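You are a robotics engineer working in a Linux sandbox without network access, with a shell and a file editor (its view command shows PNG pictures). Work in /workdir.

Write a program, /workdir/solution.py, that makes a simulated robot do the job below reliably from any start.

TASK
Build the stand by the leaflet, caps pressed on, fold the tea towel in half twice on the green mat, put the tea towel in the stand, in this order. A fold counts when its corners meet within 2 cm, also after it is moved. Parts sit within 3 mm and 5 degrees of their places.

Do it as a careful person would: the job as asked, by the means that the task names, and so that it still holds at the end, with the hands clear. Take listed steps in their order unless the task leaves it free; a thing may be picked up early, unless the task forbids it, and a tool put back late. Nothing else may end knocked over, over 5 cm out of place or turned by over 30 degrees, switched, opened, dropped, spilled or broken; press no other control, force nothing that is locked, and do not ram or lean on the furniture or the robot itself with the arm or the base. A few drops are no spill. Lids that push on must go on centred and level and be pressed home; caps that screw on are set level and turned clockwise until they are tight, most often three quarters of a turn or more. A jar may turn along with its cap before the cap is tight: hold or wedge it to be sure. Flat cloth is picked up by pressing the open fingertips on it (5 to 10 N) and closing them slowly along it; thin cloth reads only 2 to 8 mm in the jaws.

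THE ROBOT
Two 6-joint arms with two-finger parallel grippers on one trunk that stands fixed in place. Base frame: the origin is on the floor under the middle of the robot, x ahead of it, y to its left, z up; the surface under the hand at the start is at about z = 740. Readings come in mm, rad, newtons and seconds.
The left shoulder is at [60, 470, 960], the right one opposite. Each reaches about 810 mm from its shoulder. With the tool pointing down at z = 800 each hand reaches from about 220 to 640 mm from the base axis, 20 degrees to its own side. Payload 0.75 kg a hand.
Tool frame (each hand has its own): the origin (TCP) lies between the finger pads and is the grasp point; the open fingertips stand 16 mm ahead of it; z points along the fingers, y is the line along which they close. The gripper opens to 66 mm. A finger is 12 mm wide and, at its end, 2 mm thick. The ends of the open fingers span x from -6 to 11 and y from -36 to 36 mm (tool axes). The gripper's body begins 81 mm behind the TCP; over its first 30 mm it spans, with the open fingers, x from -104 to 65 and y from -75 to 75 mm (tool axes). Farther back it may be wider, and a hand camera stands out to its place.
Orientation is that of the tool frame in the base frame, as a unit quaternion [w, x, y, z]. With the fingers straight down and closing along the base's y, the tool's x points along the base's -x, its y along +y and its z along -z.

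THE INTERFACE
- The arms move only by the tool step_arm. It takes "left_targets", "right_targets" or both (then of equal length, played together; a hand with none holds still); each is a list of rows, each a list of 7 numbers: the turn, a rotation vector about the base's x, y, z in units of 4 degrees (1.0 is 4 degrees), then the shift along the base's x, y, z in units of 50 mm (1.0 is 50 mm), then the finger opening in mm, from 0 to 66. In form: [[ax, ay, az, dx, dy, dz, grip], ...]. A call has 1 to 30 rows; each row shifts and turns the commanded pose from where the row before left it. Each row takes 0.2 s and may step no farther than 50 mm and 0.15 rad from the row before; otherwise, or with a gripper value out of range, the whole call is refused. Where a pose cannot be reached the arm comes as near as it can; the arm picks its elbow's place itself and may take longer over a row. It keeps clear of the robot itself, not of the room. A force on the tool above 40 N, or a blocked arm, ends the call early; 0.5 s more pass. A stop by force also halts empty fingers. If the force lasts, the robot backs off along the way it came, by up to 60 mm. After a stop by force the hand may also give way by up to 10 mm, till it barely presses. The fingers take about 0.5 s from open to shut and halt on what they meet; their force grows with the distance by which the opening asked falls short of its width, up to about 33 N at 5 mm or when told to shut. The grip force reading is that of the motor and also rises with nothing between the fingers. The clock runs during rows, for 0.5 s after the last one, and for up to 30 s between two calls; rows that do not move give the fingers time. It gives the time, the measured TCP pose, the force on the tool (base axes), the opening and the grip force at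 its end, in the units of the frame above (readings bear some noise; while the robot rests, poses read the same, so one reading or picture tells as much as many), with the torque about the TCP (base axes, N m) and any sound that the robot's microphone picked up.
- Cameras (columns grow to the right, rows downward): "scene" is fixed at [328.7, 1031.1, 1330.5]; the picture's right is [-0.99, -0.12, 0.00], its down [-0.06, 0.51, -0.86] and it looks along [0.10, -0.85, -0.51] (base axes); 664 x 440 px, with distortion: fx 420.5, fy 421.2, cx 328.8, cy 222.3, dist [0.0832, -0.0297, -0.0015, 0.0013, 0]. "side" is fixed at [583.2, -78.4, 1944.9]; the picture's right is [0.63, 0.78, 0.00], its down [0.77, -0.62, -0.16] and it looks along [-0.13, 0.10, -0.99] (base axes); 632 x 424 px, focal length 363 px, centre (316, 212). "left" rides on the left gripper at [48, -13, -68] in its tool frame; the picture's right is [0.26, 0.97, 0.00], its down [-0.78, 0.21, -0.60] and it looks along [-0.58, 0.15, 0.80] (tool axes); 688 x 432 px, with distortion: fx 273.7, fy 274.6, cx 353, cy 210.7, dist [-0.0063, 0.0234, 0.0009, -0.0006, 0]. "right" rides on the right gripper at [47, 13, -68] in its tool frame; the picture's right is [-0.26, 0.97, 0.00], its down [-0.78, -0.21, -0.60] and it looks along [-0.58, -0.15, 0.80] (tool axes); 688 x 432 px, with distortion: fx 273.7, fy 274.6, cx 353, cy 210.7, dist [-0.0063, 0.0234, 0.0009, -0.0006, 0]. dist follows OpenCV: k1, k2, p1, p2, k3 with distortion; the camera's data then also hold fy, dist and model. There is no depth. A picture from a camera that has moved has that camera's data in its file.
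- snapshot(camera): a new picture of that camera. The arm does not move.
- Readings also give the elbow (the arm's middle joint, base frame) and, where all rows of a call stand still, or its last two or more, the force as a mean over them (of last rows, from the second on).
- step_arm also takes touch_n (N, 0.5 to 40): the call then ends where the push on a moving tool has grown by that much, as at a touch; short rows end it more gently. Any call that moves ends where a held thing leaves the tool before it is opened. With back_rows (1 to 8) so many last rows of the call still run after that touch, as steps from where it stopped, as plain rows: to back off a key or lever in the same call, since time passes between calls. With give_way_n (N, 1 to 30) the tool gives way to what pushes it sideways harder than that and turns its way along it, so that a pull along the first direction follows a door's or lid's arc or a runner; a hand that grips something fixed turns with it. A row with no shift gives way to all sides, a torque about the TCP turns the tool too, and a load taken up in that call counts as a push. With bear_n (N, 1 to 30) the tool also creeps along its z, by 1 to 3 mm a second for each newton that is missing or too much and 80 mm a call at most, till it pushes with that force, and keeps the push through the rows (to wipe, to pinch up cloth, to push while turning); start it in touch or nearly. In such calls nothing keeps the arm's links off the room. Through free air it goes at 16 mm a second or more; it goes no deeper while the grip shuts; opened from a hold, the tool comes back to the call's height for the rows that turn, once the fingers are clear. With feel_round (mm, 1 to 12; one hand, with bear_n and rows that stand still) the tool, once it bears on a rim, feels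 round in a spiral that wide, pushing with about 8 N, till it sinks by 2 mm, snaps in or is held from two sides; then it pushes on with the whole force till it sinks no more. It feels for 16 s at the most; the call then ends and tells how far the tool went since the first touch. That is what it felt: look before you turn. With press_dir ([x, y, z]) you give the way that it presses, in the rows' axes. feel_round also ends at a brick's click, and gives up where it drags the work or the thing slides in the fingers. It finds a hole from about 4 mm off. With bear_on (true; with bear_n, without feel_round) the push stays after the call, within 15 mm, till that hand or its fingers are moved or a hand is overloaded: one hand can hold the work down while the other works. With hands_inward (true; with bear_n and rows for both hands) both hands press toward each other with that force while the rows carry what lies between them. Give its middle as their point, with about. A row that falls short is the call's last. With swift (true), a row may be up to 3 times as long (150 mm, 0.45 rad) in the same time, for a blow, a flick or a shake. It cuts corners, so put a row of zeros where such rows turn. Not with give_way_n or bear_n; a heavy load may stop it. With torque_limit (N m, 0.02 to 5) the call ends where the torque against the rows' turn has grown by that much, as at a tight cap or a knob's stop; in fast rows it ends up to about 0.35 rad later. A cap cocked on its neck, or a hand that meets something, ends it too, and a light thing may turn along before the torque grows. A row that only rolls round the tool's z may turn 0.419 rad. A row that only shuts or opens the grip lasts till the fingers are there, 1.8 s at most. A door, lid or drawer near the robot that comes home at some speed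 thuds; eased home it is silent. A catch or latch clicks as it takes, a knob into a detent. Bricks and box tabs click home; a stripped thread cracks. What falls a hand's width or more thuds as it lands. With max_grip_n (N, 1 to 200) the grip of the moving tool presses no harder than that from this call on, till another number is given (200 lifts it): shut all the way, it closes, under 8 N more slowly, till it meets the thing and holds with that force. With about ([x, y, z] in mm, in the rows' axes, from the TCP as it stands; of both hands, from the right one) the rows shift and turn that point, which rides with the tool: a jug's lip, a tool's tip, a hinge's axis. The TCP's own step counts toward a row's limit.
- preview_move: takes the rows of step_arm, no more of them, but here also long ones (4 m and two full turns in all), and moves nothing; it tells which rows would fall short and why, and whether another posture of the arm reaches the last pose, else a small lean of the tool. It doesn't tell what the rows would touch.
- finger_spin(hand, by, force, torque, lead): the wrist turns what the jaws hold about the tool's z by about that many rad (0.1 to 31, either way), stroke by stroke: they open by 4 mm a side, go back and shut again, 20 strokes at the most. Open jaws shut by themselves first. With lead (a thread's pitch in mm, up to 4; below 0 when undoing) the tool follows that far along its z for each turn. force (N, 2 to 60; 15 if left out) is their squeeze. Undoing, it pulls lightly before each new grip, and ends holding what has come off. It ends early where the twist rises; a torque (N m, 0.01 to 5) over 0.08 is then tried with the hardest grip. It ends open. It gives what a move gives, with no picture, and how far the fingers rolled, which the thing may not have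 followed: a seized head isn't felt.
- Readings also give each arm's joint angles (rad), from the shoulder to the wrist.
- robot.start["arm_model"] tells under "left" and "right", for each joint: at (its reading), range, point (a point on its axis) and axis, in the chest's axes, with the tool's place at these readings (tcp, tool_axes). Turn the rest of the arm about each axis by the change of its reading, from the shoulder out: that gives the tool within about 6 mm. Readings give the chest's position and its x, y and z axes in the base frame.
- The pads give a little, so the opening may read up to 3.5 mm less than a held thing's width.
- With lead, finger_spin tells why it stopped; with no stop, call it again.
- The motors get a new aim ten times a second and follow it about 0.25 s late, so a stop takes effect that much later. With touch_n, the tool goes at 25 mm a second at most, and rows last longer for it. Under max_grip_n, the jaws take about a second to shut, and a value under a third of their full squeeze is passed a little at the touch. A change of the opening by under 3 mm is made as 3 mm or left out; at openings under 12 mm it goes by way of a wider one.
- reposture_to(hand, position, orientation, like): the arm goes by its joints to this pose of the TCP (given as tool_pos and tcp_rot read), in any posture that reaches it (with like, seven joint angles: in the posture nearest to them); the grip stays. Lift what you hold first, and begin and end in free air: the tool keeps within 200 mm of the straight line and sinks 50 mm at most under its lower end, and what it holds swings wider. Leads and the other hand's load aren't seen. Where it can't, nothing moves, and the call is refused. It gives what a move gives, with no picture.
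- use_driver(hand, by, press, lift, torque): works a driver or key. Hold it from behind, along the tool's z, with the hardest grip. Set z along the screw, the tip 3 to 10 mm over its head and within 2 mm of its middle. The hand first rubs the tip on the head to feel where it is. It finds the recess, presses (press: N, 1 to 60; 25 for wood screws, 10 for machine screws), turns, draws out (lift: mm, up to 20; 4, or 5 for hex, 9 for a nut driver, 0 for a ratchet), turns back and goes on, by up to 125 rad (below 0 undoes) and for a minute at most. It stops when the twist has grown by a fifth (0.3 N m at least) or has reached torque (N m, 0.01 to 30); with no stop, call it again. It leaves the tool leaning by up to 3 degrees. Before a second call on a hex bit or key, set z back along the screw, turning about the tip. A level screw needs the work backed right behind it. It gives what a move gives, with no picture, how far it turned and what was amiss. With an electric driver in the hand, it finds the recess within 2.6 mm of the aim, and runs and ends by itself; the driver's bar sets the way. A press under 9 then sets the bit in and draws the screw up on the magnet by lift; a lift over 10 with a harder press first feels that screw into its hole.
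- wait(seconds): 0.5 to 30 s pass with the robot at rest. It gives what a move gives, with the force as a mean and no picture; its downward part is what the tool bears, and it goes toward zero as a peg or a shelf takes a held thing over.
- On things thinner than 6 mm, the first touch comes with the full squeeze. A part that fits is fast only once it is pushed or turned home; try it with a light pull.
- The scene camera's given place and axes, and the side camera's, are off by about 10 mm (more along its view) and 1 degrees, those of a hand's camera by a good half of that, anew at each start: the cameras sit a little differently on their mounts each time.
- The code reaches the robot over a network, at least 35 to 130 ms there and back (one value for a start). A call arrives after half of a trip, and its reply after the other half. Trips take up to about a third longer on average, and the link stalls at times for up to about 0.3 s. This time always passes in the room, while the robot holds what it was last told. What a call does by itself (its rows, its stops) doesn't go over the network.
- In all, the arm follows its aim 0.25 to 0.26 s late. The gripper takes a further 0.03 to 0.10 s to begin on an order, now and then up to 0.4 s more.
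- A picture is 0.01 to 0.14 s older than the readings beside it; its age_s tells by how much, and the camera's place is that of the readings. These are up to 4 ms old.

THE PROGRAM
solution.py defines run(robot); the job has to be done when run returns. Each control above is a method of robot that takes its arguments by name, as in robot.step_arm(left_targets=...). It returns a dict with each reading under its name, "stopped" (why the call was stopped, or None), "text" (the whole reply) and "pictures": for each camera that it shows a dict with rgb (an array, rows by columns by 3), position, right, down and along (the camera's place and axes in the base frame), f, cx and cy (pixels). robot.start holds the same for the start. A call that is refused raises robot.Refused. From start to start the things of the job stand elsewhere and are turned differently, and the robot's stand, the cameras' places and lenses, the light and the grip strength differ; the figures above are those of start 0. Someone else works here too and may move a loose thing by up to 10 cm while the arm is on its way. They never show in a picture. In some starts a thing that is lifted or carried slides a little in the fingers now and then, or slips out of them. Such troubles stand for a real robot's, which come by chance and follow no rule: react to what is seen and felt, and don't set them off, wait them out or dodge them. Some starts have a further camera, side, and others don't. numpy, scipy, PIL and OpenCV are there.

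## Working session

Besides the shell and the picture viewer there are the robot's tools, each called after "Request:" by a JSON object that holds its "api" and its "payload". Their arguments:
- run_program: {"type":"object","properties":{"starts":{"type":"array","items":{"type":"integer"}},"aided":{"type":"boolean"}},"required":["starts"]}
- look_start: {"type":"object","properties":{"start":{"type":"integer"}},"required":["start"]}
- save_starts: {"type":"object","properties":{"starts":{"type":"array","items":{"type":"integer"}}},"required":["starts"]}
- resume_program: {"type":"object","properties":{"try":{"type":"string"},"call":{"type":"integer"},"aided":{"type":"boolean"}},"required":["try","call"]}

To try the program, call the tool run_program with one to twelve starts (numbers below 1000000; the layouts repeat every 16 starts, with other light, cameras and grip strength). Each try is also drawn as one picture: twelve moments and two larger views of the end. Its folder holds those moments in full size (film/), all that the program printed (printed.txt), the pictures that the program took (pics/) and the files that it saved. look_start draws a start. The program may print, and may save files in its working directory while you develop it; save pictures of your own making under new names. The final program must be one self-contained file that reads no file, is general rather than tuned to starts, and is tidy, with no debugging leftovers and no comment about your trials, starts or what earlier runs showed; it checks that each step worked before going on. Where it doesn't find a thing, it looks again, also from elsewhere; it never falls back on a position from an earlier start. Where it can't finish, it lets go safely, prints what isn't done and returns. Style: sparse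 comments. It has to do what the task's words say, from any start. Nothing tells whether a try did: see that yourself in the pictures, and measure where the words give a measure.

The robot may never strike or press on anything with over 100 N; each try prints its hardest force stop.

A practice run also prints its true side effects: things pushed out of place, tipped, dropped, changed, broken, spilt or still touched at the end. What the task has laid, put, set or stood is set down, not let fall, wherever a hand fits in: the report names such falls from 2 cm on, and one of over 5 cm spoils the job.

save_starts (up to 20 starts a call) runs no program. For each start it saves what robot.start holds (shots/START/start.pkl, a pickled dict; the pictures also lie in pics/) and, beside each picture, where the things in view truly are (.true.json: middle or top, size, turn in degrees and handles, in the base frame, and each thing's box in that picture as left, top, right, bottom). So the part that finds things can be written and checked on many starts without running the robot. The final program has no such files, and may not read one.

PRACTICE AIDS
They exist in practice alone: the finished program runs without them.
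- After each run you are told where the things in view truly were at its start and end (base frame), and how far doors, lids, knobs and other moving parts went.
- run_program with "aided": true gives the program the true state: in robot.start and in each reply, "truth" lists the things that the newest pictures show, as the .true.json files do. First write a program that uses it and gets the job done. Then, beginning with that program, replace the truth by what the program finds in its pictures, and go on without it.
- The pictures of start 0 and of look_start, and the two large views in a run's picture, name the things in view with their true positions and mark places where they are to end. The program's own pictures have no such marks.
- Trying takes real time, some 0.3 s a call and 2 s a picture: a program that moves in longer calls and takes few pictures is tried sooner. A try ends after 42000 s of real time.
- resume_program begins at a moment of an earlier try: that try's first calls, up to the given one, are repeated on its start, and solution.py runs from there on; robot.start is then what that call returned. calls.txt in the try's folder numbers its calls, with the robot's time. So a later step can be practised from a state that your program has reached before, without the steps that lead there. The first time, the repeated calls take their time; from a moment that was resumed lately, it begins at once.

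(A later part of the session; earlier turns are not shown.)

```bash
cd /workdir && grep -n -B8 -A3 "^PRESSED" runs/138_start208/log.txt | cut -c1-170; cat dev/lib.py
```

```text
494-   shot 876 right end t 1453.4 [ 361.81 -183.35  942.92]
495-END right [ 450.29 -190.08  741.  ] [ 311.13 -190.92  741.  ] 139.17 -89.65 0.84
496-PEEK 877 end [[455,212,741],[435,-188,741],[448,-185,742],[458,208,742]] gaps [3,-4,1] [13,3,1]
497-      settle [ 2.75 -0.06  1.91  0.09 -0.36  0.09]
498-      settle [ 1.85 -0.86  0.72 -0.25 -0.25  0.2 ]
499-      settle [ 0.33 -1.86 -0.87 -0.25 -0.13 -0.14]
500-      settle [-0.96 -1.79 -1.59 -0.37  0.44 -0.25]
501-      settle [-0.56 -0.79 -1.29 -0.14  0.33 -0.25]
502:PRESSED [-1.06  0.5   5.82] tilt 0.83
503-   STOP stopped in row 13 (right hand): the held thing left the tool; the commanded pose is now the measured one []
504-SCOOP 6.0 [ 2.2  -2.4  -2.8   2.2   0.14 -0.79 -1.84]
505-PEEK 891 scooped [[455,212,741],[432,-175,741],[432,-161,758],[458,208,743]] gaps [3,-4,2] [0,14,17]
506-      settle [ 2.29  1.82  4.22  0.55 -0.36 -0.37]
507-      settle [ 0.08  0.22  1.33  0.21 -0.13 -0.25]
508:PRESSED [-0.33  0.77  0.13] tilt 1.06
509-SCOOP 6.0 [ 4.3  -2.2  -3.9   1.9  -0.89 -2.81 -1.54]
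510-PEEK 904 scooped [[455,212,741],[412,-159,744],[427,-146,784],[458,208,743]] gaps [3,-4,2] [15,13,40]
511-   shot 908 left end t 1505.8 [372.3   77.94 944.15]
import sys,glob,types,pickle,numpy as np,cv2
sol=types.ModuleType('sol'); sys.modules['sol']=sol
exec(compile(''.join(open(f).read() for f in sorted(glob.glob('/workdir/src/*.py'))),'/workdir/dev/_all.py','exec'),sol.__dict__)
open('/workdir/dev/_all.py','w').write(''.join(open(f).read() for f in sorted(glob.glob('/workdir/src/*.py'))))
from sol import *
np.set_printoptions(precision=2,suppress=True,linewidth=200)
def start(s): return pickle.load(open(f'/workdir/shots/{s%16}/start.pkl','rb'))
def rundir(r): return glob.glob(f'/workdir/runs/{r}')[0] if '/' not in r else r
def records(r,kind=None):
    out=[]
    with open(rundir(r)+'/log.pkl','rb') as f:
        while True:
            try: e=pickle.load(f)
            except Exception: break
            if kind is None or e[0]==kind:
                un=lambda x: x if x.ndim==3 else cv2.imdecode(x,1)[...,::-1].copy()
                if e[0]=='shot': e[4]['rgb']=un(e[4]['rgb'])
                if e[0]=='peek': e=e[:3]+(un(e[3]),)
                out.append(e)
    return out
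_S0=None
_T={}
def tints(r):
    if r not in _T:
        S=shots(r,'cal',False); _T[r]={}
        for h in ('left','right'):
            Q=[s for s in S if s.arm.name==h]
            if Q:
                for s in Q: s.arm=Q[0].arm
                balance(Q[0].arm,Q,np.array([430,0,741.])); _T[r][h]=Q[0].arm.tint
    return _T[r]
PAL=np.array([[0,0,0],[70,70,70],[255,0,0],[0,200,220],[0,130,0],[220,160,60],[255,255,255]],np.uint8)
def shots(r,tag=None,tint=True):
    global _S0
    _S0=_S0 or start(0); out=[]
    E=records(r,'shot'); last={e[3]:e[5] for e in E}
    for _,n,t,h,pic,err,mount,op,truth in E:
        if not err.any(): err=last[h]
        if tag is not None and not t.startswith(tag): continue
        a=Arm(h,_S0); a.errors=err; a.mount=mount; a.opening=op
        a.tint=[e for e in E if e[3]==h][-1][4]['tint'] if 'tint' in pic else tints(r).get(h,a.tint) if tint else a.tint
        s=Shot(pic,a); s.tag=t; s.n=n; s.truth=truth; out.append(s)
    return out
def grid(ims,fn='/workdir/view/a.png',cols=2,scale=1,labels=None):
    ims=[np.ascontiguousarray(i if i.ndim==3 else np.dstack([i]*3)) for i in ims]
    if scale!=1: ims=[cv2.resize(i,None,fx=scale,fy=scale,interpolation=cv2.INTER_AREA if scale<1 else cv2.INTER_CUBIC) for i in ims]
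    H=max(i.shape[0] for i in ims);W=max(i.shape[1] for i in ims)
    out=np.zeros((H*((len(ims)+cols-1)//cols),W*min(cols,len(ims)),3),np.uint8)
    for k,i in enumerate(ims):
        y,x=k//cols*H,k%cols*W; out[y:y+i.shape[0],x:x+i.shape[1]]=i
        if labels: cv2.putText(out,str(labels[k]),(x+3,y+14),0,0.5,(255,255,0),1)
    cv2.imwrite(fn,out[:,:,::-1])
def dots(im,uv,c=(0,255,0),r=1):
    for u in np.reshape(uv,(-1,2)):
        if np.abs(u).max()<3000: cv2.circle(im,(int(round(u[0]*16)),int(round(u[1]*16))),int(r*16),c,-1,cv2.LINE_AA,4)
def truth_things(s):
    import json
    seen={}
    for f in glob.glob(f'/workdir/shots/{s%16}/pics/*.true.json'):
        for t in json.load(open(f))['things']: seen[(t['name'],tuple(t.get('centre',t.get('top'))))]=t
    return list(seen.values())
def overlay(s,things):
    im=s.rgb.copy()
    for t in things:
        if 'centre' not in t or 'yaw' not in t: continue
        T=frame(t['centre'],rz(rad(t['yaw'])))
        if 'slat' in t['name'] and 'board' not in t['name']:
            L=t['size'][0]/2; dots(im,s.project(apply(T,[[a*L,b*9,5.5] for a in(-1,1) for b in (-1,1)]+[[L-10,0,5.5],[10-L,0,5.5]])),(255,0,255))
        if t['name']=='stand':
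            dots(im,s.project(apply(T,[[a*113,b*143,-27.5] for a in(-1,1) for b in (-1,1)]+[[a*100,b*130,z] for a in(-1,1) for b in (-1,1) for z in (-27.5,39.5)])),(0,0,255))
        if t['name']=='dowel cap': dots(im,s.project(apply(T,[[0,0,9.5]])),(0,255,0))
    return im
def peeks(r,cam='scene',box=None): 
    E=[e for e in records(r,'peek') if e[2]==cam]
    return [e[3] if box is None else e[3][box[1]:box[3],box[0]:box[2]] for e in E],[e[1] for e in E]
def draw_fit(im,shape,pose,s):
    c,m,p=edge_profiles(shape,pose,s,4)
    if not len(c): return im
    o,w=edge_offsets(c,0.8); good=(np.abs(o)<1)&(w>0.4); k=im.shape[1]/s.rgb.shape[1]
    uv=(s.project(apply(pose,p))+0.5)*k-0.5
    dots(im,uv[good],(0,255,0),0.8); dots(im,uv[~good],(255,0,255),0.8); return im
def xyy(p): return np.r_[p[:3,3],deg(bearing(p[:3,0]))]
def ortho(s,c,half,cell=0.33,z=741.,gain=True):
    """top view: x up, y left"""
    hx,hy=(half,half) if np.isscalar(half) else half
    x,y=np.meshgrid(np.arange(c[0]+hx,c[0]-hx,-cell),np.arange(c[1]+hy,c[1]-hy,-cell),indexing='ij')
    return lookup(s.rgb,s.project(np.stack([x,y,0*x+z],-1)),cv2.INTER_CUBIC)
def towel_of(s):
    for t in s.truth or []:
        if t['name']=='tea towel': return np.array(t['own_corners'])
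```

```bash
cd /workdir/dev && cat > t99.py <<'E'
from lib import *
r=sys.argv[1]; a,b=map(int,sys.argv[2:4])
A=Arm('right',start(0))
for e in records(r,'step'):
    if a<=e[1]<=b:
        for n,aim,read,f,m,mf,sl in e[2]:
            print(e[1],n,'aim-read deg',deg(aim-read),'dpos',(A.fk(aim)-A.fk(read))[:3,3],'z',round(A.fk(read)[2,3],1),'F',f,'slack',sl)
E
python3 t99.py 138_start208 880 900
```

```text
880 right aim-read deg [-0.73 -1.74 -1.04 -0.33  0.09 -0.17] dpos [13.58  3.45 18.05] z 771.1 F [-0.1  1.2 -1.7] slack [-1. -1. -1.  1. -1. -1.]
881 right aim-read deg [-0.72 -1.75 -0.82 -0.49 -0.25  0.09] dpos [13.62  2.87 17.35] z 772.7 F [-2.3  0.9 -2.1] slack [-1. -1. -1. -1. -1. -1.]
882 right aim-read deg [-0.74 -1.55  0.05 -0.46  0.28 -0.06] dpos [ 7.38 -2.76 11.97] z 773.4 F [ 2.8  6.7 -1.5] slack [-1. -1.  1. -1. -1. -1.]
883 right aim-read deg [-0.72 -0.25  0.01 -0.33  0.28 -0.13] dpos [ 4.22 -4.95  1.87] z 773.1 F [-1.3  2.9  3.3] slack [-1.  1.  1. -1.  1. -1.]
884 right aim-read deg [-0.51  0.53 -0.09 -0.05 -0.67 -0.28] dpos [ 3.69 -2.33 -3.82] z 763.7 F [-3.3  0.9 15.4] slack [-1.    1.    0.96 -0.76 -1.   -1.  ]
885 right aim-read deg [-0.49  1.65  0.46 -0.08 -0.65 -0.25] dpos [ -2.31  -7.6  -14.57] z 763.6 F [-3.  -0.1 25.1] slack [-1.    1.    1.   -0.76 -1.   -1.  ]
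886 right aim-read deg [ 1.14  1.31  0.19  0.85 -0.56  0.06] dpos [-10.74   5.2  -11.06] z 759.6 F [1.7 1.  4.4] slack [1. 1. 1. 1. 1. 1.]
888 right aim-read deg [ 0.08 -0.7  -0.3   0.22  0.13 -0.39] dpos [1.88 3.67 6.91] z 762.8 F [ 0.8 -0.9  1.3] slack [ 1.  1. -1. -1.  1.  1.]
889 right aim-read deg [ 0.32 -0.71 -0.36  0.11 -0.2   0.02] dpos [1.77 6.01 7.38] z 762.5 F [-0.4 -2.2  1.5] slack [ 1.  1. -1. -1.  1.  1.]
890 right aim-read deg [ 0.32 -0.71 -0.36  0.11 -0.2   0.02] dpos [1.77 6.01 7.38] z 762.5 F [-2.4 -2.8  2.2] slack [ 1.  1. -1. -1.  1.  1.]
892 right aim-read deg [ 0.36 -2.18 -0.47  0.02 -0.33 -0.  ] dpos [ 5.46  9.97 20.09] z 773.4 F [ 0.4 -0.6 -3.2] slack [ 1. -1. -1. -1.  1.  1.]
893 right aim-read deg [-0.46 -1.71 -0.29  0.02 -0.01 -0.07] dpos [ 8.06  2.52 14.59] z 765.5 F [ 2.5  4.  -2.6] slack [-1. -1.  1. -1. -1. -1.]
894 right aim-read deg [-0.32 -1.84 -0.83  0.14  0.16  0.26] dpos [ 5.99  2.62 18.55] z 885.4 F [-0.5  0.  -1.9] slack [-1. -1. -1. -1.  1.  1.]
895 right aim-read deg [ 0.28 -0.15 -0.46  0.11  0.23  0.08] dpos [0.34 3.8  3.03] z 770.9 F [0.2 0.9 1.1] slack [ 1.    1.    1.    0.32 -1.   -1.  ]
896 right aim-read deg [ 0.23 -0.58 -0.8   0.25  0.09 -0.06] dpos [3.47 6.71 7.8 ] z 767.6 F [-2.5 -2.9  1. ] slack [ 1.    1.   -1.    0.32  1.   -1.  ]
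897 right aim-read deg [ 0.32 -2.02 -0.64  0.13 -0.07 -0.02] dpos [ 5.96  9.56 18.74] z 770.5 F [ 0.1 -0.1 -2.9] slack [ 1.   -1.   -1.    0.32  1.   -1.  ]
898 right aim-read deg [ 0.32 -0.37 -0.3  -0.18 -0.45  0.35] dpos [2.16 4.89 4.15] z 758.3 F [-3.2 -3.6  5.3] slack [ 1.    1.   -0.71  0.55 -1.   -1.  ]
899 right aim-read deg [ 0.29  0.9   0.5  -0.13  0.22  0.05] dpos [-6.89 -3.77 -8.96] z 757.9 F [ 0.8 -1.8 17.6] slack [ 1.    1.    1.    0.55 -1.   -1.  ]
900 right aim-read deg [ 0.52  1.    0.37 -0.17 -0.03  0.47] dpos [-7.   -1.67 -9.47] z 757.9 F [ 0.3 -2.  17.4] slack [1. 1. 1. 1. 1. 1.]
```

```bash
cd /workdir && grep -E "^STAND" runs/138_start208/log.txt | tail -2 | cut -c1-150; cd dev; cat > t100.py <<'E'
from lib import *
r='138_start208'
S=[s for s in shots(r,'end')]
E=[e for e in records(r,'peek') if e[1]=='scooped']
grid([S[0].rgb]+[cv2.resize(e[3][120:300,180:460],None,fx=2.4,fy=2.4) for e in E[:1]],cols=2)
E
python3 t100.py
```

```text
STAND [ 494.95 -347.95  750.04] -7.2 0.75331676 moved [-0.79 -0.56  0.11] [ 0.01 -0.01  0.55]
STAND [ 496.71 -347.35  749.79] -8.05 0.8290138 moved [ 1.67  0.81 -0.24] [-0.02  0.01 -0.85]
```

View /workdir/view/a.png

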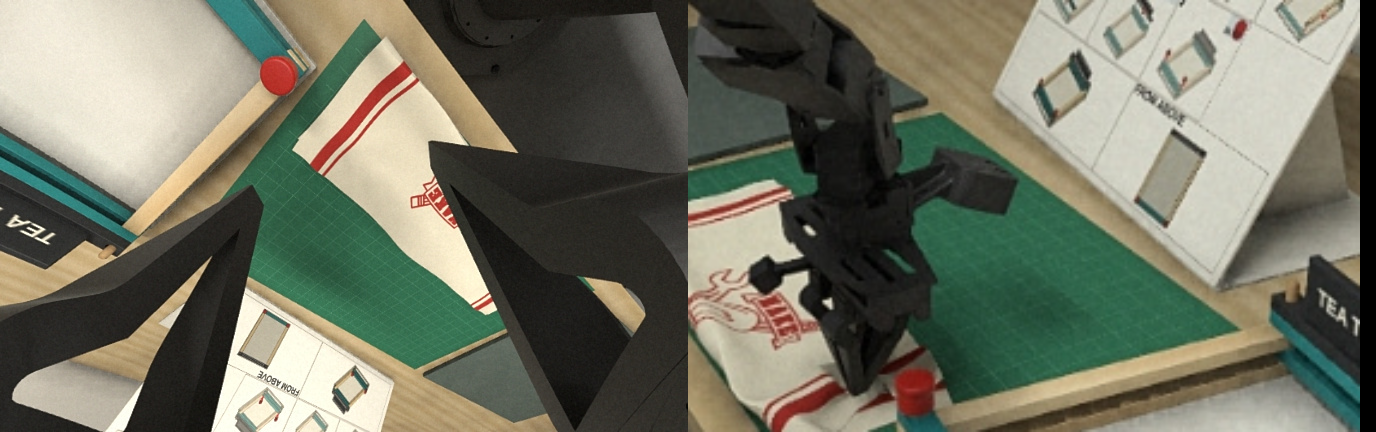

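```bash
cd /workdir && python3 - <<'E'
exec(open('dev/ed.py').read())
sub('src/e_find.py',
('''def find_caps(shots, low, high):
    """Rough places of the red blobs of a cap's size."""
    level, chart, caps = TRAY + 8, Chart(low, high, 1.0), []''',
'''def find_caps(shots, low, high, level=TRAY + 8):
    """Rough places of the red blobs of a cap's size."""
    chart, caps = Chart(low, high, 1.0), []'''))
sub('src/f_hand.py',
('''        self.jaws(arm, min(arm.opening + by, OPEN))
        arm.taken = None''',
'''        width = min(arm.opening + by, OPEN)
        if self.jaws(arm, width) < width - 4:
            self.jaws(arm, width, 3)
        arm.taken = None'''))
sub('src/g_build.py',
('''            centre, shots = apply(guess, [0, 0, SLAT_HEIGHT]), []
            for view in ((230, 9, 35), (260, 9, 28)) if bar.tipped else ((190, 9, 9), (250, 9, 20), (330, 22, 15)):''',
'''            centre, shots, pose, merit = apply(guess, [0, 0, SLAT_HEIGHT]), [], guess, 0
            for view in TIPPED_VIEWS if bar.tipped else FLAT_VIEWS:'''),
('''                pose, merit = min(found or [(guess, 0)], key=lambda option: norm(option[0][:2, 3] - centre[:2]))
''','''                nearest = min(found or [(guess, 0)], key=lambda option: norm(option[0][:2, 3] - centre[:2]))
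                pose, merit = nearest if nearest[1] > merit else (pose, merit)
'''),
('''PECKS = np''','''FLAT_VIEWS, TIPPED_VIEWS = ((190, 9, 9), (250, 9, 20), (330, 22, 15)), ((230, 9, 35), (260, 9, 28), (200, 9, 8), (230, 9, -20))
PECKS = np'''),
('''    def put(self, arm, held, pose, height, *by_way_of):''','''    def put(self, arm, held, pose, height, *by_way_of, wider=14.0):'''),
('''        self.lower(arm, tool)
        self.let_go(arm)
''','''        self.lower(arm, tool)
        self.let_go(arm, wider)
'''),
('''tool_pose(at_height(nearer, CARRY[arm.name] + 20), heading))''','''tool_pose(at_height(nearer, CARRY[arm.name] + 20), heading), wider=24)'''),
('''spot[:2] - 130, spot[:2] + 130)''','''spot[:2] - 130, spot[:2] + 130, spot[2])'''),
('''self.snaps > len(self.capped):
                self.let_go(arm)
                return''','''self.snaps > len(self.capped):
                self.let_go(arm, 24)
                self.measure_stand()
                return'''),
)
between('src/g_build.py','''        def pivot(tag):''','''    def measure_cap''','''        def pivot(tag):
            rough, fine = pivot_in_hand(before, self.shoot(arm, tag), bar, held)
            return rough - error if np.isnan(fine) else fine

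        def heights(angle):
            return apply(inverse(self.stand) @ arm.pose @ pivoted(held, angle), ends)[:, 2]

        self.check_stand(bar, held)
        place = self.stand @ shifted(spot, PECKS[self.misses % len(PECKS)])
        aim = raised(place, tops.max() - spot[2, 3]) @ inverse(held)
        self.travel(arm, raised(aim, 20), height=aim[2, 3] + 20)
        bias = self.home_in(arm, raised(aim, 6), within=0.55)
        rough, fine = pivot_in_hand(before, self.shoot(arm, 'hover'), bar, held)
        seat = raised(arm.goal, (place @ inverse(held) - arm.goal)[2, 3])
        at = (apply(inverse(self.stand) @ arm.pose @ held, ends) - apply(spot, ends))[:, :2].ravel()  #dev
        if abs(rough) > rad(1.8) if np.isnan(fine) else not -1.1 < deg(fine) < 0.6:
            say('SLID')  #dev
            self.move(arm, raised(aim, 30))
            return False
        error = np.nan_to_num(rough - fine)
        angle = rough - error
        for top in np.unique(tops)[::-1]:
            stopped = self.wiggle(arm, held, heights(angle)[tops == top].max() - top + 6, bias)
            if not stopped and heights(angle).min() > top - 4.5 and bar is not LONG:
                self.press(arm, [6, 10], aim[2, 3] - 4)
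            angle = pivot('engaged')
            say('PECK', bar.name, self.misses, heights(angle) - tops, float(deg(angle)), at, (apply(inverse(self.stand) @ arm.pose @ held, ends) - apply(spot, ends))[:, :2].ravel(), arm.force)  #dev
            if stopped or heights(angle)[tops == top].max() > top - 2:
                break
        else:
            self.sink(arm, [raised(seat, -2)], bias, 3.0)
            if heights(angle).mean() > spot[2, 3] + 2:
                self.press(arm, [6, 10], seat[2, 3] + 1)
            say('SEAT', heights(0) - spot[2, 3], arm.force, (inverse(self.stand @ spot) @ arm.pose @ held)[:3, 3])  #dev
            if heights(0).mean() < spot[2, 3] + 4:
                self.let_go(arm)
                return True
            angle = pivot('stuck')
        self.misses += 1
        level = raised(place, min(heights(angle).max(), tops.max()) - spot[2, 3]) @ inverse(pivoted(held, angle))
        level = level if abs(angle) > rad(4) else arm.goal
        self.move(arm, level, raised(level, aim[2, 3] + 35 - level[2, 3]), speed=60)
        if arm.force[2] > -5.5 or abs(pivot('lifted') - angle) < rad(6):
            return False
        self.move(arm, level, speed=60)
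        self.let_go(arm)
        raise Trouble(f'a {bar.name} sticks on its dowels')

    def fetch_and_mount(self, bar, spot):
        self.misses = 0
        guess = self.board if bar is BOARD else self.pass_slat(bar)
        for _ in range(10):
            held, before = self.take_to_mount(bar, guess)
            if self.mount(bar, spot, held, before):
                return
            if bar is BOARD:
                self.put(self.right, held, self.right.taken @ held, CARRY['right'])
            else:
                guess = self.lay_on_swap(self.right, held)
            self.measure_stand()
        raise Trouble(f'a {bar.name} does not go on its dowels')

    def sits(self, bar, spot, felt):
        """Whether the pictures show the bar at its spot; they have to show it more clearly if it was not felt to seat."""
        shots = self.measure_stand()
        share = share_of(bar.colour, spine(bar, self.stand @ spot), shots)
        _, support = fit(bar.shape, self.stand @ spot, shots, np.array([1, 1, 1, 0.1, 0.1, 0.3]))
        say('BUILT', len(self.built), float(share), float(support), 'call', self.calls, felt)  #dev
        return support + 0.3 * share > (0.5 if bar is BOARD else 0.58 if felt else 0.89) and (felt or share > 0.5)

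    def add(self, count):
        """Puts on the part that the leaflet has after so many others."""
        bar, spot = LEAFLET[count]
        if len(self.built) == count:
            if not (self.troubled and self.sits(bar, spot, felt=False)):
                self.fetch_and_mount(bar, spot)
            self.built.append((bar, spot))
        if not self.sits(bar, spot, felt=True):
            self.built.pop()
            raise Trouble(f'a {bar.name} is not in its place')

''')
between('src/e_find.py','def pivot_in_hand','def find_stand','''def pivot_in_hand(before, shot, bar, held):
    """How far a held slat has turned between the pads since the picture before: roughly, and finely if its hole is seen."""
    if bar is BOARD:
        return 0.0, 0.0
    rough = pivot_by_edges(shot, bar, held) - pivot_by_edges(before, bar, held)
    fine = pivot_by_hole(shot, bar, held, rough) - pivot_by_hole(before, bar, held, 0)
    say('      pivot', float(deg(rough)), float(deg(fine)))  #dev
    return rough, fine


''')
sub('src/h_towel.py',('[:, 1].max() + 225)','[:, 1].max() + 243)'))
E
grep -E "pivot|^PECK|^SEAT|TROUBLE" runs/138_start216/log.txt | tail -22 | cut -c1-200
```

```text
      pivot 2.86 3.58
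      pivot 3.18 4.94
      pivot 0.79 3.39
      pivot 2.47 3.67
      pivot 1.88 4.64
      pivot -2.58 -0.34
      pivot 3.58 3.46
PECK long slat 0 [-13.57  14.45] 3.46 [ 0.42  0.78  0.42 -0.28] [ 0.24  0.05  0.24 -0.34] [-1.   0.8  3.9]
      pivot 6.72 6.0
PECK long slat 0 [-25.4   11.08] 6.0 [ 0.42  0.78  0.42 -0.28] [ 2.57  0.22  2.58 -1.07] [-8.2 -0.9 26.5]
      pivot 2.52 1.56
      pivot -1.36 0.52
      pivot 5.45 4.73
PECK long slat 1 [-15.67  17.27] 4.73 [ 0.58 -0.18  0.58 -0.07] [ 1.15 -0.14  1.15  0.57] [1.  1.1 3.1]
      pivot 7.54 7.1
PECK long slat 1 [-28.1   10.98] 7.1 [ 0.58 -0.18  0.58 -0.07] [ 4.   -0.19  4.05 -0.51] [-10.1  -0.2  30. ]
      pivot 0.57 -0.55
      pivot 3.82 3.14
PECK long slat 2 [-13.29  14.21] 3.14 [0.78 2.01 0.78 1.59] [-0.48  0.5  -0.47  1.71] [-0.4  0.   4.2]
      pivot 6.56 7.0
PECK long slat 2 [-28.78  12.56] 7.0 [0.78 2.01 0.78 1.59] [ 1.97 -0.39  1.98  0.91] [-8.3  0.2 26.1]
TROUBLE 1208 a long slat does not go on its dowels | add
```

```bash
cd /workdir && grep -E "pivot|^PECK|^SEAT|TROUBLE" runs/138_start216/log.txt | grep -B8 -m1 "sticks" | cut -c1-200; cat runs/13[3-8]*/log.txt | grep "^SEAT" | awk '{gsub(/[\[\]]/," "); print ($2+$3)/2}' | sort -n | awk '{a[NR]=$1} END {print NR, a[1], a[int(NR*0.05)], a[int(NR/2)], a[int(NR*0.95)], a[NR-5],a[NR-4],a[NR-3], a[NR-2], a[NR-1], a[NR]}'
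```

```text
PECK long slat 1 [-1.19  5.1 ] -1.79 [-0.27 -0.09 -0.26 -1.14] [-0.13  0.59 -0.12 -1.33] [-0.9 -0.1  0.3]
      pivot -1.35 1.33
      pivot -2.34 0.02
      pivot -4.12 -0.84
PECK long slat 2 [-5.07  4.08] -0.84 [0.22 1.81 0.22 2.15] [-1.17  1.05 -1.15  3.6 ] [-1.   0.2  1.7]
      pivot -0.8 nan
PECK long slat 2 [-15.21  -6.43] -0.8 [0.22 1.81 0.22 2.15] [-0.62  1.95 -0.62  3.04] [0.  0.4 3.2]
SEAT [11.4   7.19] [5.8 1.7 9.9] [-5.4  -1.39  9.29]
TROUBLE 435 a long slat sticks on its dowels | add mount
331 -2.81 -1.14 0.03 1.865 3.34 3.63 4.04 9.295 58.355 58.955
```

```bash
cd /workdir && sed -i 's/if heights(0).mean() < spot\[2, 3\] + 4:/if heights(0).mean() < spot[2, 3] + 5.5:/' src/g_build.py && cd dev && cat > t101.py <<'E'
# stage table incl. z: RUNS ; stages: laid1, done(after smooth), jogged, stowed, final
import re,sys,glob,numpy as np
for r in sys.argv[1:]:
  for d in sorted(glob.glob(f'/workdir/runs/{r}*')):
    L=open(d+'/log.txt').read().split('\n')
    def ang(tag,k=0):
        P=[l for l in L if l.startswith(tag+' [')]
        return np.radians(float(P[k].split(']')[1].split()[0])) if P else None
    def pk(tag,k):
        P=[l for l in L if re.match(rf'PEEK \d+ {tag} ',l)]
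        return np.array(eval(P[k].split()[3]),float) if P else None
    out=d.split('/')[-1][9:]; f=lambda v:' '.join(f'{x:3.0f}' for x in v)
    c=pk('laid1',-1)
    if c is None: continue
    out+=f" L{f((c[3]-c[0])[:2])} R{f((c[2]-c[1])[:2])}"
    for name,c,a in (('done',pk('done',-1),ang('OPEN left')),('jog',pk('jogged',-1),ang('OPEN left')),('end',pk('tidy',-1),ang('INSIDE',-1))):
        if c is None or a is None: continue
        q=c[[0,3,2,1]]; w=max((np.linalg.norm(q[i]-q[j]),i+1,j+1) for i in range(4) for j in range(i)); q=(q-q[0])[1:]
        s=q[:,0]*np.cos(a)+q[:,1]*np.sin(a); e=-q[:,0]*np.sin(a)+q[:,1]*np.cos(a)
        out+=f" |s{f(s)} e{f(e)} z{f(q[1:,2])} w{w[0]:2.0f}:{w[1]}{w[2]}"
    print(out)
E
python3 t101.py 134 135 138
```

```text
192 L  1  -3 R 14   5 |s  0 -12 -18 e -3  -1 -17 z  5   9 w26:41 |s -1 -10 -19 e -2   4  -2 z  6  12 w23:41 |s -7  -9 -14 e-14  -3  -8 z  4  11 w19:41
193 L  3  -5 R  7   4 |s  3   0  -5 e -7  -9 -25 z  5   8 w26:41 |s -2  -1  -7 e  4  10   2 z  4  12 w14:41 |s-11  -8 -10 e-11  -4 -12 z  4  15 w22:41
194 L  4  -1 R 13   8 |s  4 -10 -16 e -3   1 -16 z  4  17 w29:42 |s  3 -11 -17 e -2   1  -8 z  4  17 w26:42 |s -3 -11 -17 e -6  -2 -14 z  3  17 w27:41
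196 L  0  -9 R  8  -3 |s -1  -5  -9 e -6  -1 -25 z  9  10 w29:41 |s -2 -11 -18 e -4   7  -4 z  5   9 w20:41 |s -7  -4 -10 e-13  -1  -5 z  6  10 w15:41
195 L  3  -4 R 11   3 |s  3   8  -6 e -8  -5 -17 z  8   7 w19:41 |s  3   8  -6 e -5  -0  -4 z  4  10 w16:43 |s -5  -2  -6 e -9  -4  -7 z  4  10 w14:41
197 L  6  -5 R 12   4 |s  5   8   0 e -4  -9 -23 z  6  10 w25:41 |s  4   9  -1 e  1  -1  -7 z  6  12 w14:42 |s -1   2  -1 e -7  -8 -15 z  6  13 w20:41
198 L  4  -7 R  5   0 |s  6  13   9 e -8  -9 -33 z  6  10 w36:41 |s 11  17  18 e  1  -0 -21 z  6  16 w32:41 |s -6  -6  -6 e -9  -9 -32 z 12  18 w37:41
199 L  8  -5 R -6   1 |s  7  31   4 e -4 -28 -29 z  0  10 w41:31 |s  6  31   6 e -3 -18 -25 z  0   9 w36:31 |s -3  17 -12 e -2 -19 -24 z -2   5 w30:43
207 L -2  -7 R  9   0 |s -1   1  -5 e-10  -2 -18 z  5  10 w21:41 |s -2   0  -6 e -7   1  -2 z  4  11 w13:41 |s -5  -2  -9 e -9  -2  -4 z  3  12 w16:41
210 L  7  -1 R 12   9 |s 10  13   1 e -2  -5 -11 z  6   6 w15:31 |s 10  14   1 e  1  -1  -5 z  4   5 w15:31 |s  1   7  -5 e -3  -2  -5 z  4   5 w12:43
208 L  3  -4 R 13   3 |s  4 -18   0 e -5  18 -20 z  0   6 w42:43 |s  2 -21  -1 e -1  47  36 z  0   0 w53:32 |s  0 -10   1 e-17  32  29 z  0   4 w50:32
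209 L  4  -5 R  9   4 |s  4  12   6 e -8  -7 -21 z  6   9 w24:41 |s  4  12   7 e -5  -2  -7 z  5   9 w13:41 |s -5   2   2 e-14  -5 -12 z  3   7 w15:21
211 L -1  -7 R  8   1 |s  1   3  -5 e -9   0 -15 z  4   8 w18:41 |s  1   2  -6 e -8   1  -5 z  4   7 w10:41 |s -3 -11  -8 e-15 -10 -13 z  4   9 w18:41
212 L 11  -8 R  5  -3 |s 11  19  14 e -7  -2 -26 z  4   9 w31:41 |s 12  19  16 e -6   2  -5 z  3   6 w20:31 |s  2   0  -1 e -8  -2  -9 z  5  11 w14:41
213 L  7  -5 R 12   3 |s  6  16   7 e -6  -8 -21 z  5   9 w24:41 |s  5  15   7 e -3   1  -2 z  3   7 w15:31 |s -7   6   5 e-10   0  -6 z  4   8 w17:32
214 L  4  -8 R  6  -1 |s  4   5   4 e -9   1 -20 z  4   8 w22:41 |s  4   5   4 e -7   2  -6 z  4  10 w12:41 |s -2  -2   1 e-12  -4 -10 z  4  10 w14:41
217 L  2  -5 R 11   0 |s  1   4  -2 e -6  -5 -19 z  5  11 w22:41 |s  2   5  -2 e -2  -0  -7 z  5  10 w12:41 |s -8  -5  -8 e -9  -5  -9 z  3  11 w16:41
218 L  3  -6 R  9   0 |s  3  10   6 e -7  -5 -23 z  7  10 w26:41 |s  4  11   5 e -5  -2  -8 z  4   9 w13:41 |s  3   6   4 e -4  -1  -8 z  3  10 w14:41
220 L  0   0 R 12  12 |s -0   2 -12 e -2   3  -1 z  3  18 w22:41 |s -0   2 -12 e -2   3  -1 z  3  18 w22:41 |s -8   0 -21 e -6  -0  -2 z  3  10 w23:41
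221 L  0  -5 R 10   2 |s  2   8  -5 e -9   3 -13 z  4   8 w21:43 |s  2   9  -4 e -8   5   6 z  3   8 w16:42 |s -6  11  11 e-17   1  -2 z  1   4 w24:32
```

```bash
cd /workdir/dev && cat > t102.py <<'E'
# last 'open' shot per arm, in towel axes (s up, e left): RUN_startS:arm ...
from lib import *
import re
ims=[];lab=[]
for a in sys.argv[1:]:
    r,h=a.split(':')
    s=[s for s in shots(r,'open') if s.arm.name==h][-1]
    l=[l for l in open(rundir(r)+'/log.txt') if l.startswith('OPEN '+h)][-1]
    xy=[float(v) for v in l.split('[')[1].split(']')[0].split()]; ang=float(l.split(']')[1].split()[0])
    T=frame([*xy,(741 if h=='left' else 753)+3],rz(rad(ang)))
    x,y=np.meshgrid(np.arange(25,-85,-0.33),np.arange(25,-85,-0.33),indexing='ij')
    im=lookup(s.rgb,s.project(apply(T,np.stack([x,y,0*x],-1))),cv2.INTER_CUBIC).copy()
    c=towel_of(s)
    if c is not None:
        for k,col in zip((0,3,2,1),((0,0,255),(0,255,255),(0,255,0),(255,0,255))):
            p=apply(inverse(T),s.on_plane(s.project(c[k:k+1]),T[2,3]).reshape(3))
            dots(im,[(25-p[1])/0.33,(25-p[0])/0.33],col,2)
    ims.append(im); lab.append(a[9:])
grid(ims,cols=4,labels=lab)
E
python3 t102.py 138_start220:left 138_start220:right 138_start221:left 138_start221:right 134_start194:left 134_start194:right 138_start211:left 138_start211:right 138_start209:left 138_start209:right 135_start198:left 135_start198:right
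```

```text
(no output)
```

View /workdir/view/a.png

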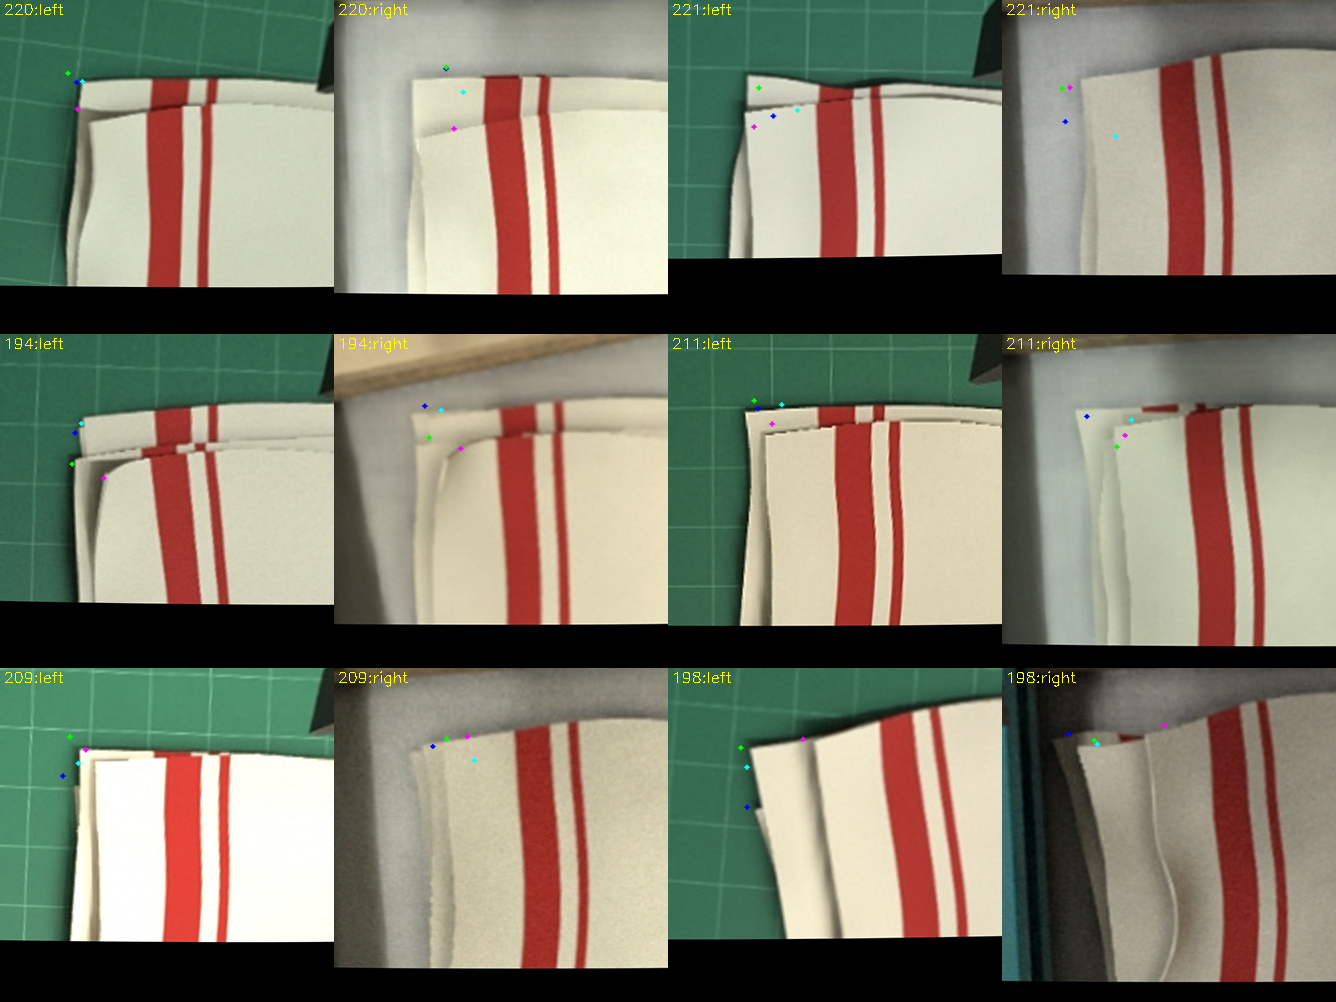

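```bash
cd /workdir && grep -E "^(SCOOP3|CLOSED|TROUBLE|FOLDED|PEEK [0-9]+ (stow|steered))" runs/138_start211/log.txt | tail -32 | cut -c1-140; grep -h "^SCOOP3" runs/13[458]*/log.txt | cut -c1-70
```

```text
TROUBLE 627 a move was stopped: stopped in row 5 (right hand): the held thing left the tool; the commanded pose is now the measured one | ad
FOLDED [372.  24. 741.] 0.0 0.94 moved [1.52 6.57]
PEEK 1020 steered [[364,99,741],[363,90,748],[364,100,745],[369,92,743]] gaps [5,-7,2] [1,10,-3] second [1,9,-7] [5,-8,-2] worst 11
CLOSED [ 373.72 -138.61  741.  ] 39.5 0.75 moved [-9.32 22.84]
SCOOP3 [ 1.5   0.    0.7  14.2   1.61 -2.57  0.01]
PEEK 1033 stow [[364,99,741],[364,90,748],[364,100,745],[369,92,743]] gaps [5,-7,2] [0,10,-3] second [0,9,-7] [5,-8,-2] worst 11
TROUBLE 1034 the right hand missed the towel | stow take_closed_corner
FOLDED [369. -15. 741.] 38.0 0.93 moved [-12.29  26.8 ]
PEEK 1054 steered [[365,98,741],[369,87,748],[365,99,745],[371,91,743]] gaps [6,-7,2] [-4,12,-3] second [-4,11,-7] [6,-8,-2] worst 14
CLOSED [ 375.66 -140.84  741.  ] 39.5 0.7 moved [-9.09 19.85]
SCOOP3 [ 0.2   0.3   0.9  12.8   2.01 -1.31 -0.2 ]
PEEK 1069 stow [[365,98,741],[369,86,748],[365,98,745],[371,91,743]] gaps [6,-7,2] [-4,12,-3] second [-4,12,-7] [6,-7,-2] worst 14
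TROUBLE 1070 the right hand missed the towel | stow take_closed_corner
FOLDED [372. -21. 741.] 38.0 0.96 moved [-13.35  20.12]
PEEK 1092 steered [[387,92,741],[392,78,748],[387,91,745],[392,84,743]] gaps [5,-8,2] [-5,13,-3] second [-5,14,-7] [5,-7,-2] worst 16
CLOSED [ 393.9  -148.44  741.  ] 38.0 0.76 moved [1.31 3.57]
SCOOP3 [ 0.   -1.3  -1.   13.2   0.29 -2.72  0.05]
PEEK 1104 stow [[386,92,741],[392,77,748],[386,90,745],[392,84,743]] gaps [6,-8,2] [-6,13,-3] second [-6,15,-7] [6,-6,-2] worst 18
TROUBLE 1105 the right hand missed the towel | stow take_closed_corner
FOLDED [390. -27. 741.] 38.0 0.95 moved [-2.23  5.29]
PEEK 1127 steered [[388,91,741],[394,75,748],[388,88,745],[394,83,743]] gaps [6,-8,2] [-6,13,-3] second [-6,16,-7] [6,-5,-2] worst 18
CLOSED [ 389.82 -150.25  741.  ] 36.5 0.74 moved [-2.62  4.43]
SCOOP3 [ 2.   -0.2  -0.6  14.1   0.62 -2.26  0.14]
PEEK 1139 stow [[388,91,741],[394,74,748],[388,87,745],[394,83,743]] gaps [6,-8,2] [-6,13,-3] second [-6,17,-7] [6,-4,-2] worst 19
TROUBLE 1140 the right hand missed the towel | stow take_closed_corner
FOLDED [390. -30. 741.] 36.0 0.96 moved [-3.5   2.84]
PEEK 1162 steered [[389,91,741],[394,75,748],[389,87,745],[395,84,743]] gaps [6,-7,2] [-5,12,-3] second [-5,16,-7] [6,-3,-2] worst 18
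CLOSED [ 389.03 -150.62  741.  ] 36.5 0.76 moved [-3.62  4.41]
SCOOP3 [ 2.2  -0.6  -0.2  14.7  -1.36 -0.76 -0.08]
PEEK 1174 stow [[389,91,741],[395,74,748],[389,87,745],[394,83,743]] gaps [5,-8,2] [-6,13,-3] second [-6,17,-7] [5,-4,-2] worst 19
PEEK 1182 stow [[340,-231,753],[367,-248,761],[352,-246,758],[357,-238,755]] gaps [17,-7,2] [-15,2,-3] second [-27,17,-8] [5,8,-3] worst 33
PEEK 1186 stowed [[340,-231,753],[368,-248,762],[352,-246,758],[357,-238,755]] gaps [17,-7,2] [-16,2,-4] second [-28,17,-9] [5,8,-3] worst 3
SCOOP3 [ 1.6   0.4   0.1  12.8  -1.63 -2.6  -2.48]
SCOOP3 [ 2.    0.1  -1.   11.8  -2.2  -1.96 -1.84]
SCOOP3 [ 1.4   3.3   1.6  14.7   3.39 -2.64  0.56]
SCOOP3 [ 1.6   0.1  -1.9  15.2   1.11 -2.2  -0.95]
SCOOP3 [ 1.9  -0.6  -1.5  15.8  -2.46 -1.79 -0.15]
SCOOP3 [ 3.2   2.2   0.7  14.3   2.05 -1.97 -0.01]
SCOOP3 [ 1.6   1.3   0.3  11.9   0.8  -1.18 -1.  ]
SCOOP3 [ 1.2   1.9  -0.5   8.3  -0.04 -3.8  -1.69]
SCOOP3 [ 2.6   0.4   0.6  15.3  -0.05 -0.47 -0.79]
SCOOP3 [ 2.    3.    0.   14.7   0.47 -0.9  -1.15]
SCOOP3 [ 1.8   0.1  -0.6  14.4  -2.72  0.16 -1.89]
SCOOP3 [ 3.5   0.3  -0.3  10.3  -2.74 -0.71 -1.79]
SCOOP3 [ 1.5   0.    0.7  14.2   1.61 -2.57  0.01]
SCOOP3 [ 0.2   0.3   0.9  12.8   2.01 -1.31 -0.2 ]
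SCOOP3 [ 0.   -1.3  -1.   13.2   0.29 -2.72  0.05]
SCOOP3 [ 2.   -0.2  -0.6  14.1   0.62 -2.26  0.14]
SCOOP3 [ 2.2  -0.6  -0.2  14.7  -1.36 -0.76 -0.08]
SCOOP3 [ 1.6   3.2  -0.2  15.6   3.42 -2.71 -0.41]
SCOOP3 [ 1.5  -1.1  -0.1  14.8  -0.17 -3.78 -0.91]
SCOOP3 [ 4.1   0.2   0.4  10.7   2.23 -4.68 -2.27]
SCOOP3 [ 1.9   1.5   0.5  12.6  -0.75 -0.85 -0.91]
SCOOP3 [ 1.6  -0.8  -1.2  14.3  -2.51 -2.23 -0.41]
SCOOP3 [ 1.8   0.9  -2.5  12.4  -1.6  -0.1  -2.05]
SCOOP3 [ 1.8  -0.6  -0.8  12.6   0.32 -3.68 -1.1 ]
```

```bash
cd /workdir && python3 - <<'E'
exec(open('dev/ed.py').read())
sub('src/h_towel.py',
('''    def take_closed_corner(self, arm):
        """Sweeps the corner where both folds meet together from its two sides."""''',
'''    def take_closed_corner(self, arm, bite):
        """Sweeps the corner where both folds meet together from its two sides, and lifts it if the jaws hold it."""'''),
("[-P['bite'], 0, 0]","[-bite, 0, 0]"),
(" bite=21,",""),
('''        if arm.opening < 1:
            raise Trouble(f'the {arm.name} hand missed the towel')
        self.move(arm, shifted(pose, 11 * corner[:3, 0] + 80 * UP), speed=60)
''','''        if arm.opening < 1:
            self.let_go(arm, OPEN)
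            return False
        self.move(arm, shifted(pose, 11 * corner[:3, 0] + 80 * UP), speed=60)
        return True
'''),
('''        self.take_closed_corner(arm)
''','''        if not any(self.take_closed_corner(arm, bite) for bite in (21, 25, 18, 29)):
            raise Trouble('the right hand missed the towel')
'''),
('''            if short > 8:
                self.jog(self.left, end, short, P['rub'][2])''','''            if short > 3:
                self.jog(self.left, end, short + 3, P['rub'][2])'''),
)
E
cat > dev/e62.py <<'E'
def side_jog(self):
    arm = self.right
    corners = self.find_stowed()
    if corners[0, 1] > 64:
        spot = np.clip(apply(inverse(self.stand) @ self.folded, [-15, -25, 4]), [-40, -28, 0], [40, 28, 9])
        self.steer(arm, apply(inverse(self.folded) @ self.stand, spot), self.stand @ frame([14, -12, 1], rz(rad(90))))
        self.find_stowed()
    end, short = self.measure_layers(arm, self.folded @ frame([*FOLDED, 0]))
    side = end @ frame([18, -22, 0], rz(-np.pi / 2))
    say('SIDE', apply(inverse(self.stand), side[:3, 3])); peek(self, 'side0')
    if apply(inverse(self.stand), side[:3, 3])[1] < 73:
        self.jog(arm, side, 14, 3.5)
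        peek(self, 'side1')
        self.measure_layers(arm, end @ frame([18, 0, 0]))
    self.rest(arm)
def run(robot):
    try:
        job = Job(robot)
        steps = job.steps()
        job.work(steps + [('final', lambda: (peek(job, 'final'), None)[1]), ('side', lambda: side_jog(job))])
        say('END', job.calls, job.clock)
    except Exception:
        say(traceback.format_exc())
E
python3 dev/build.py dev/devtools.py dev/e62.py && python3 -m pyflakes solution.py | head
```

```text
python3.13: No module named pyflakes
```

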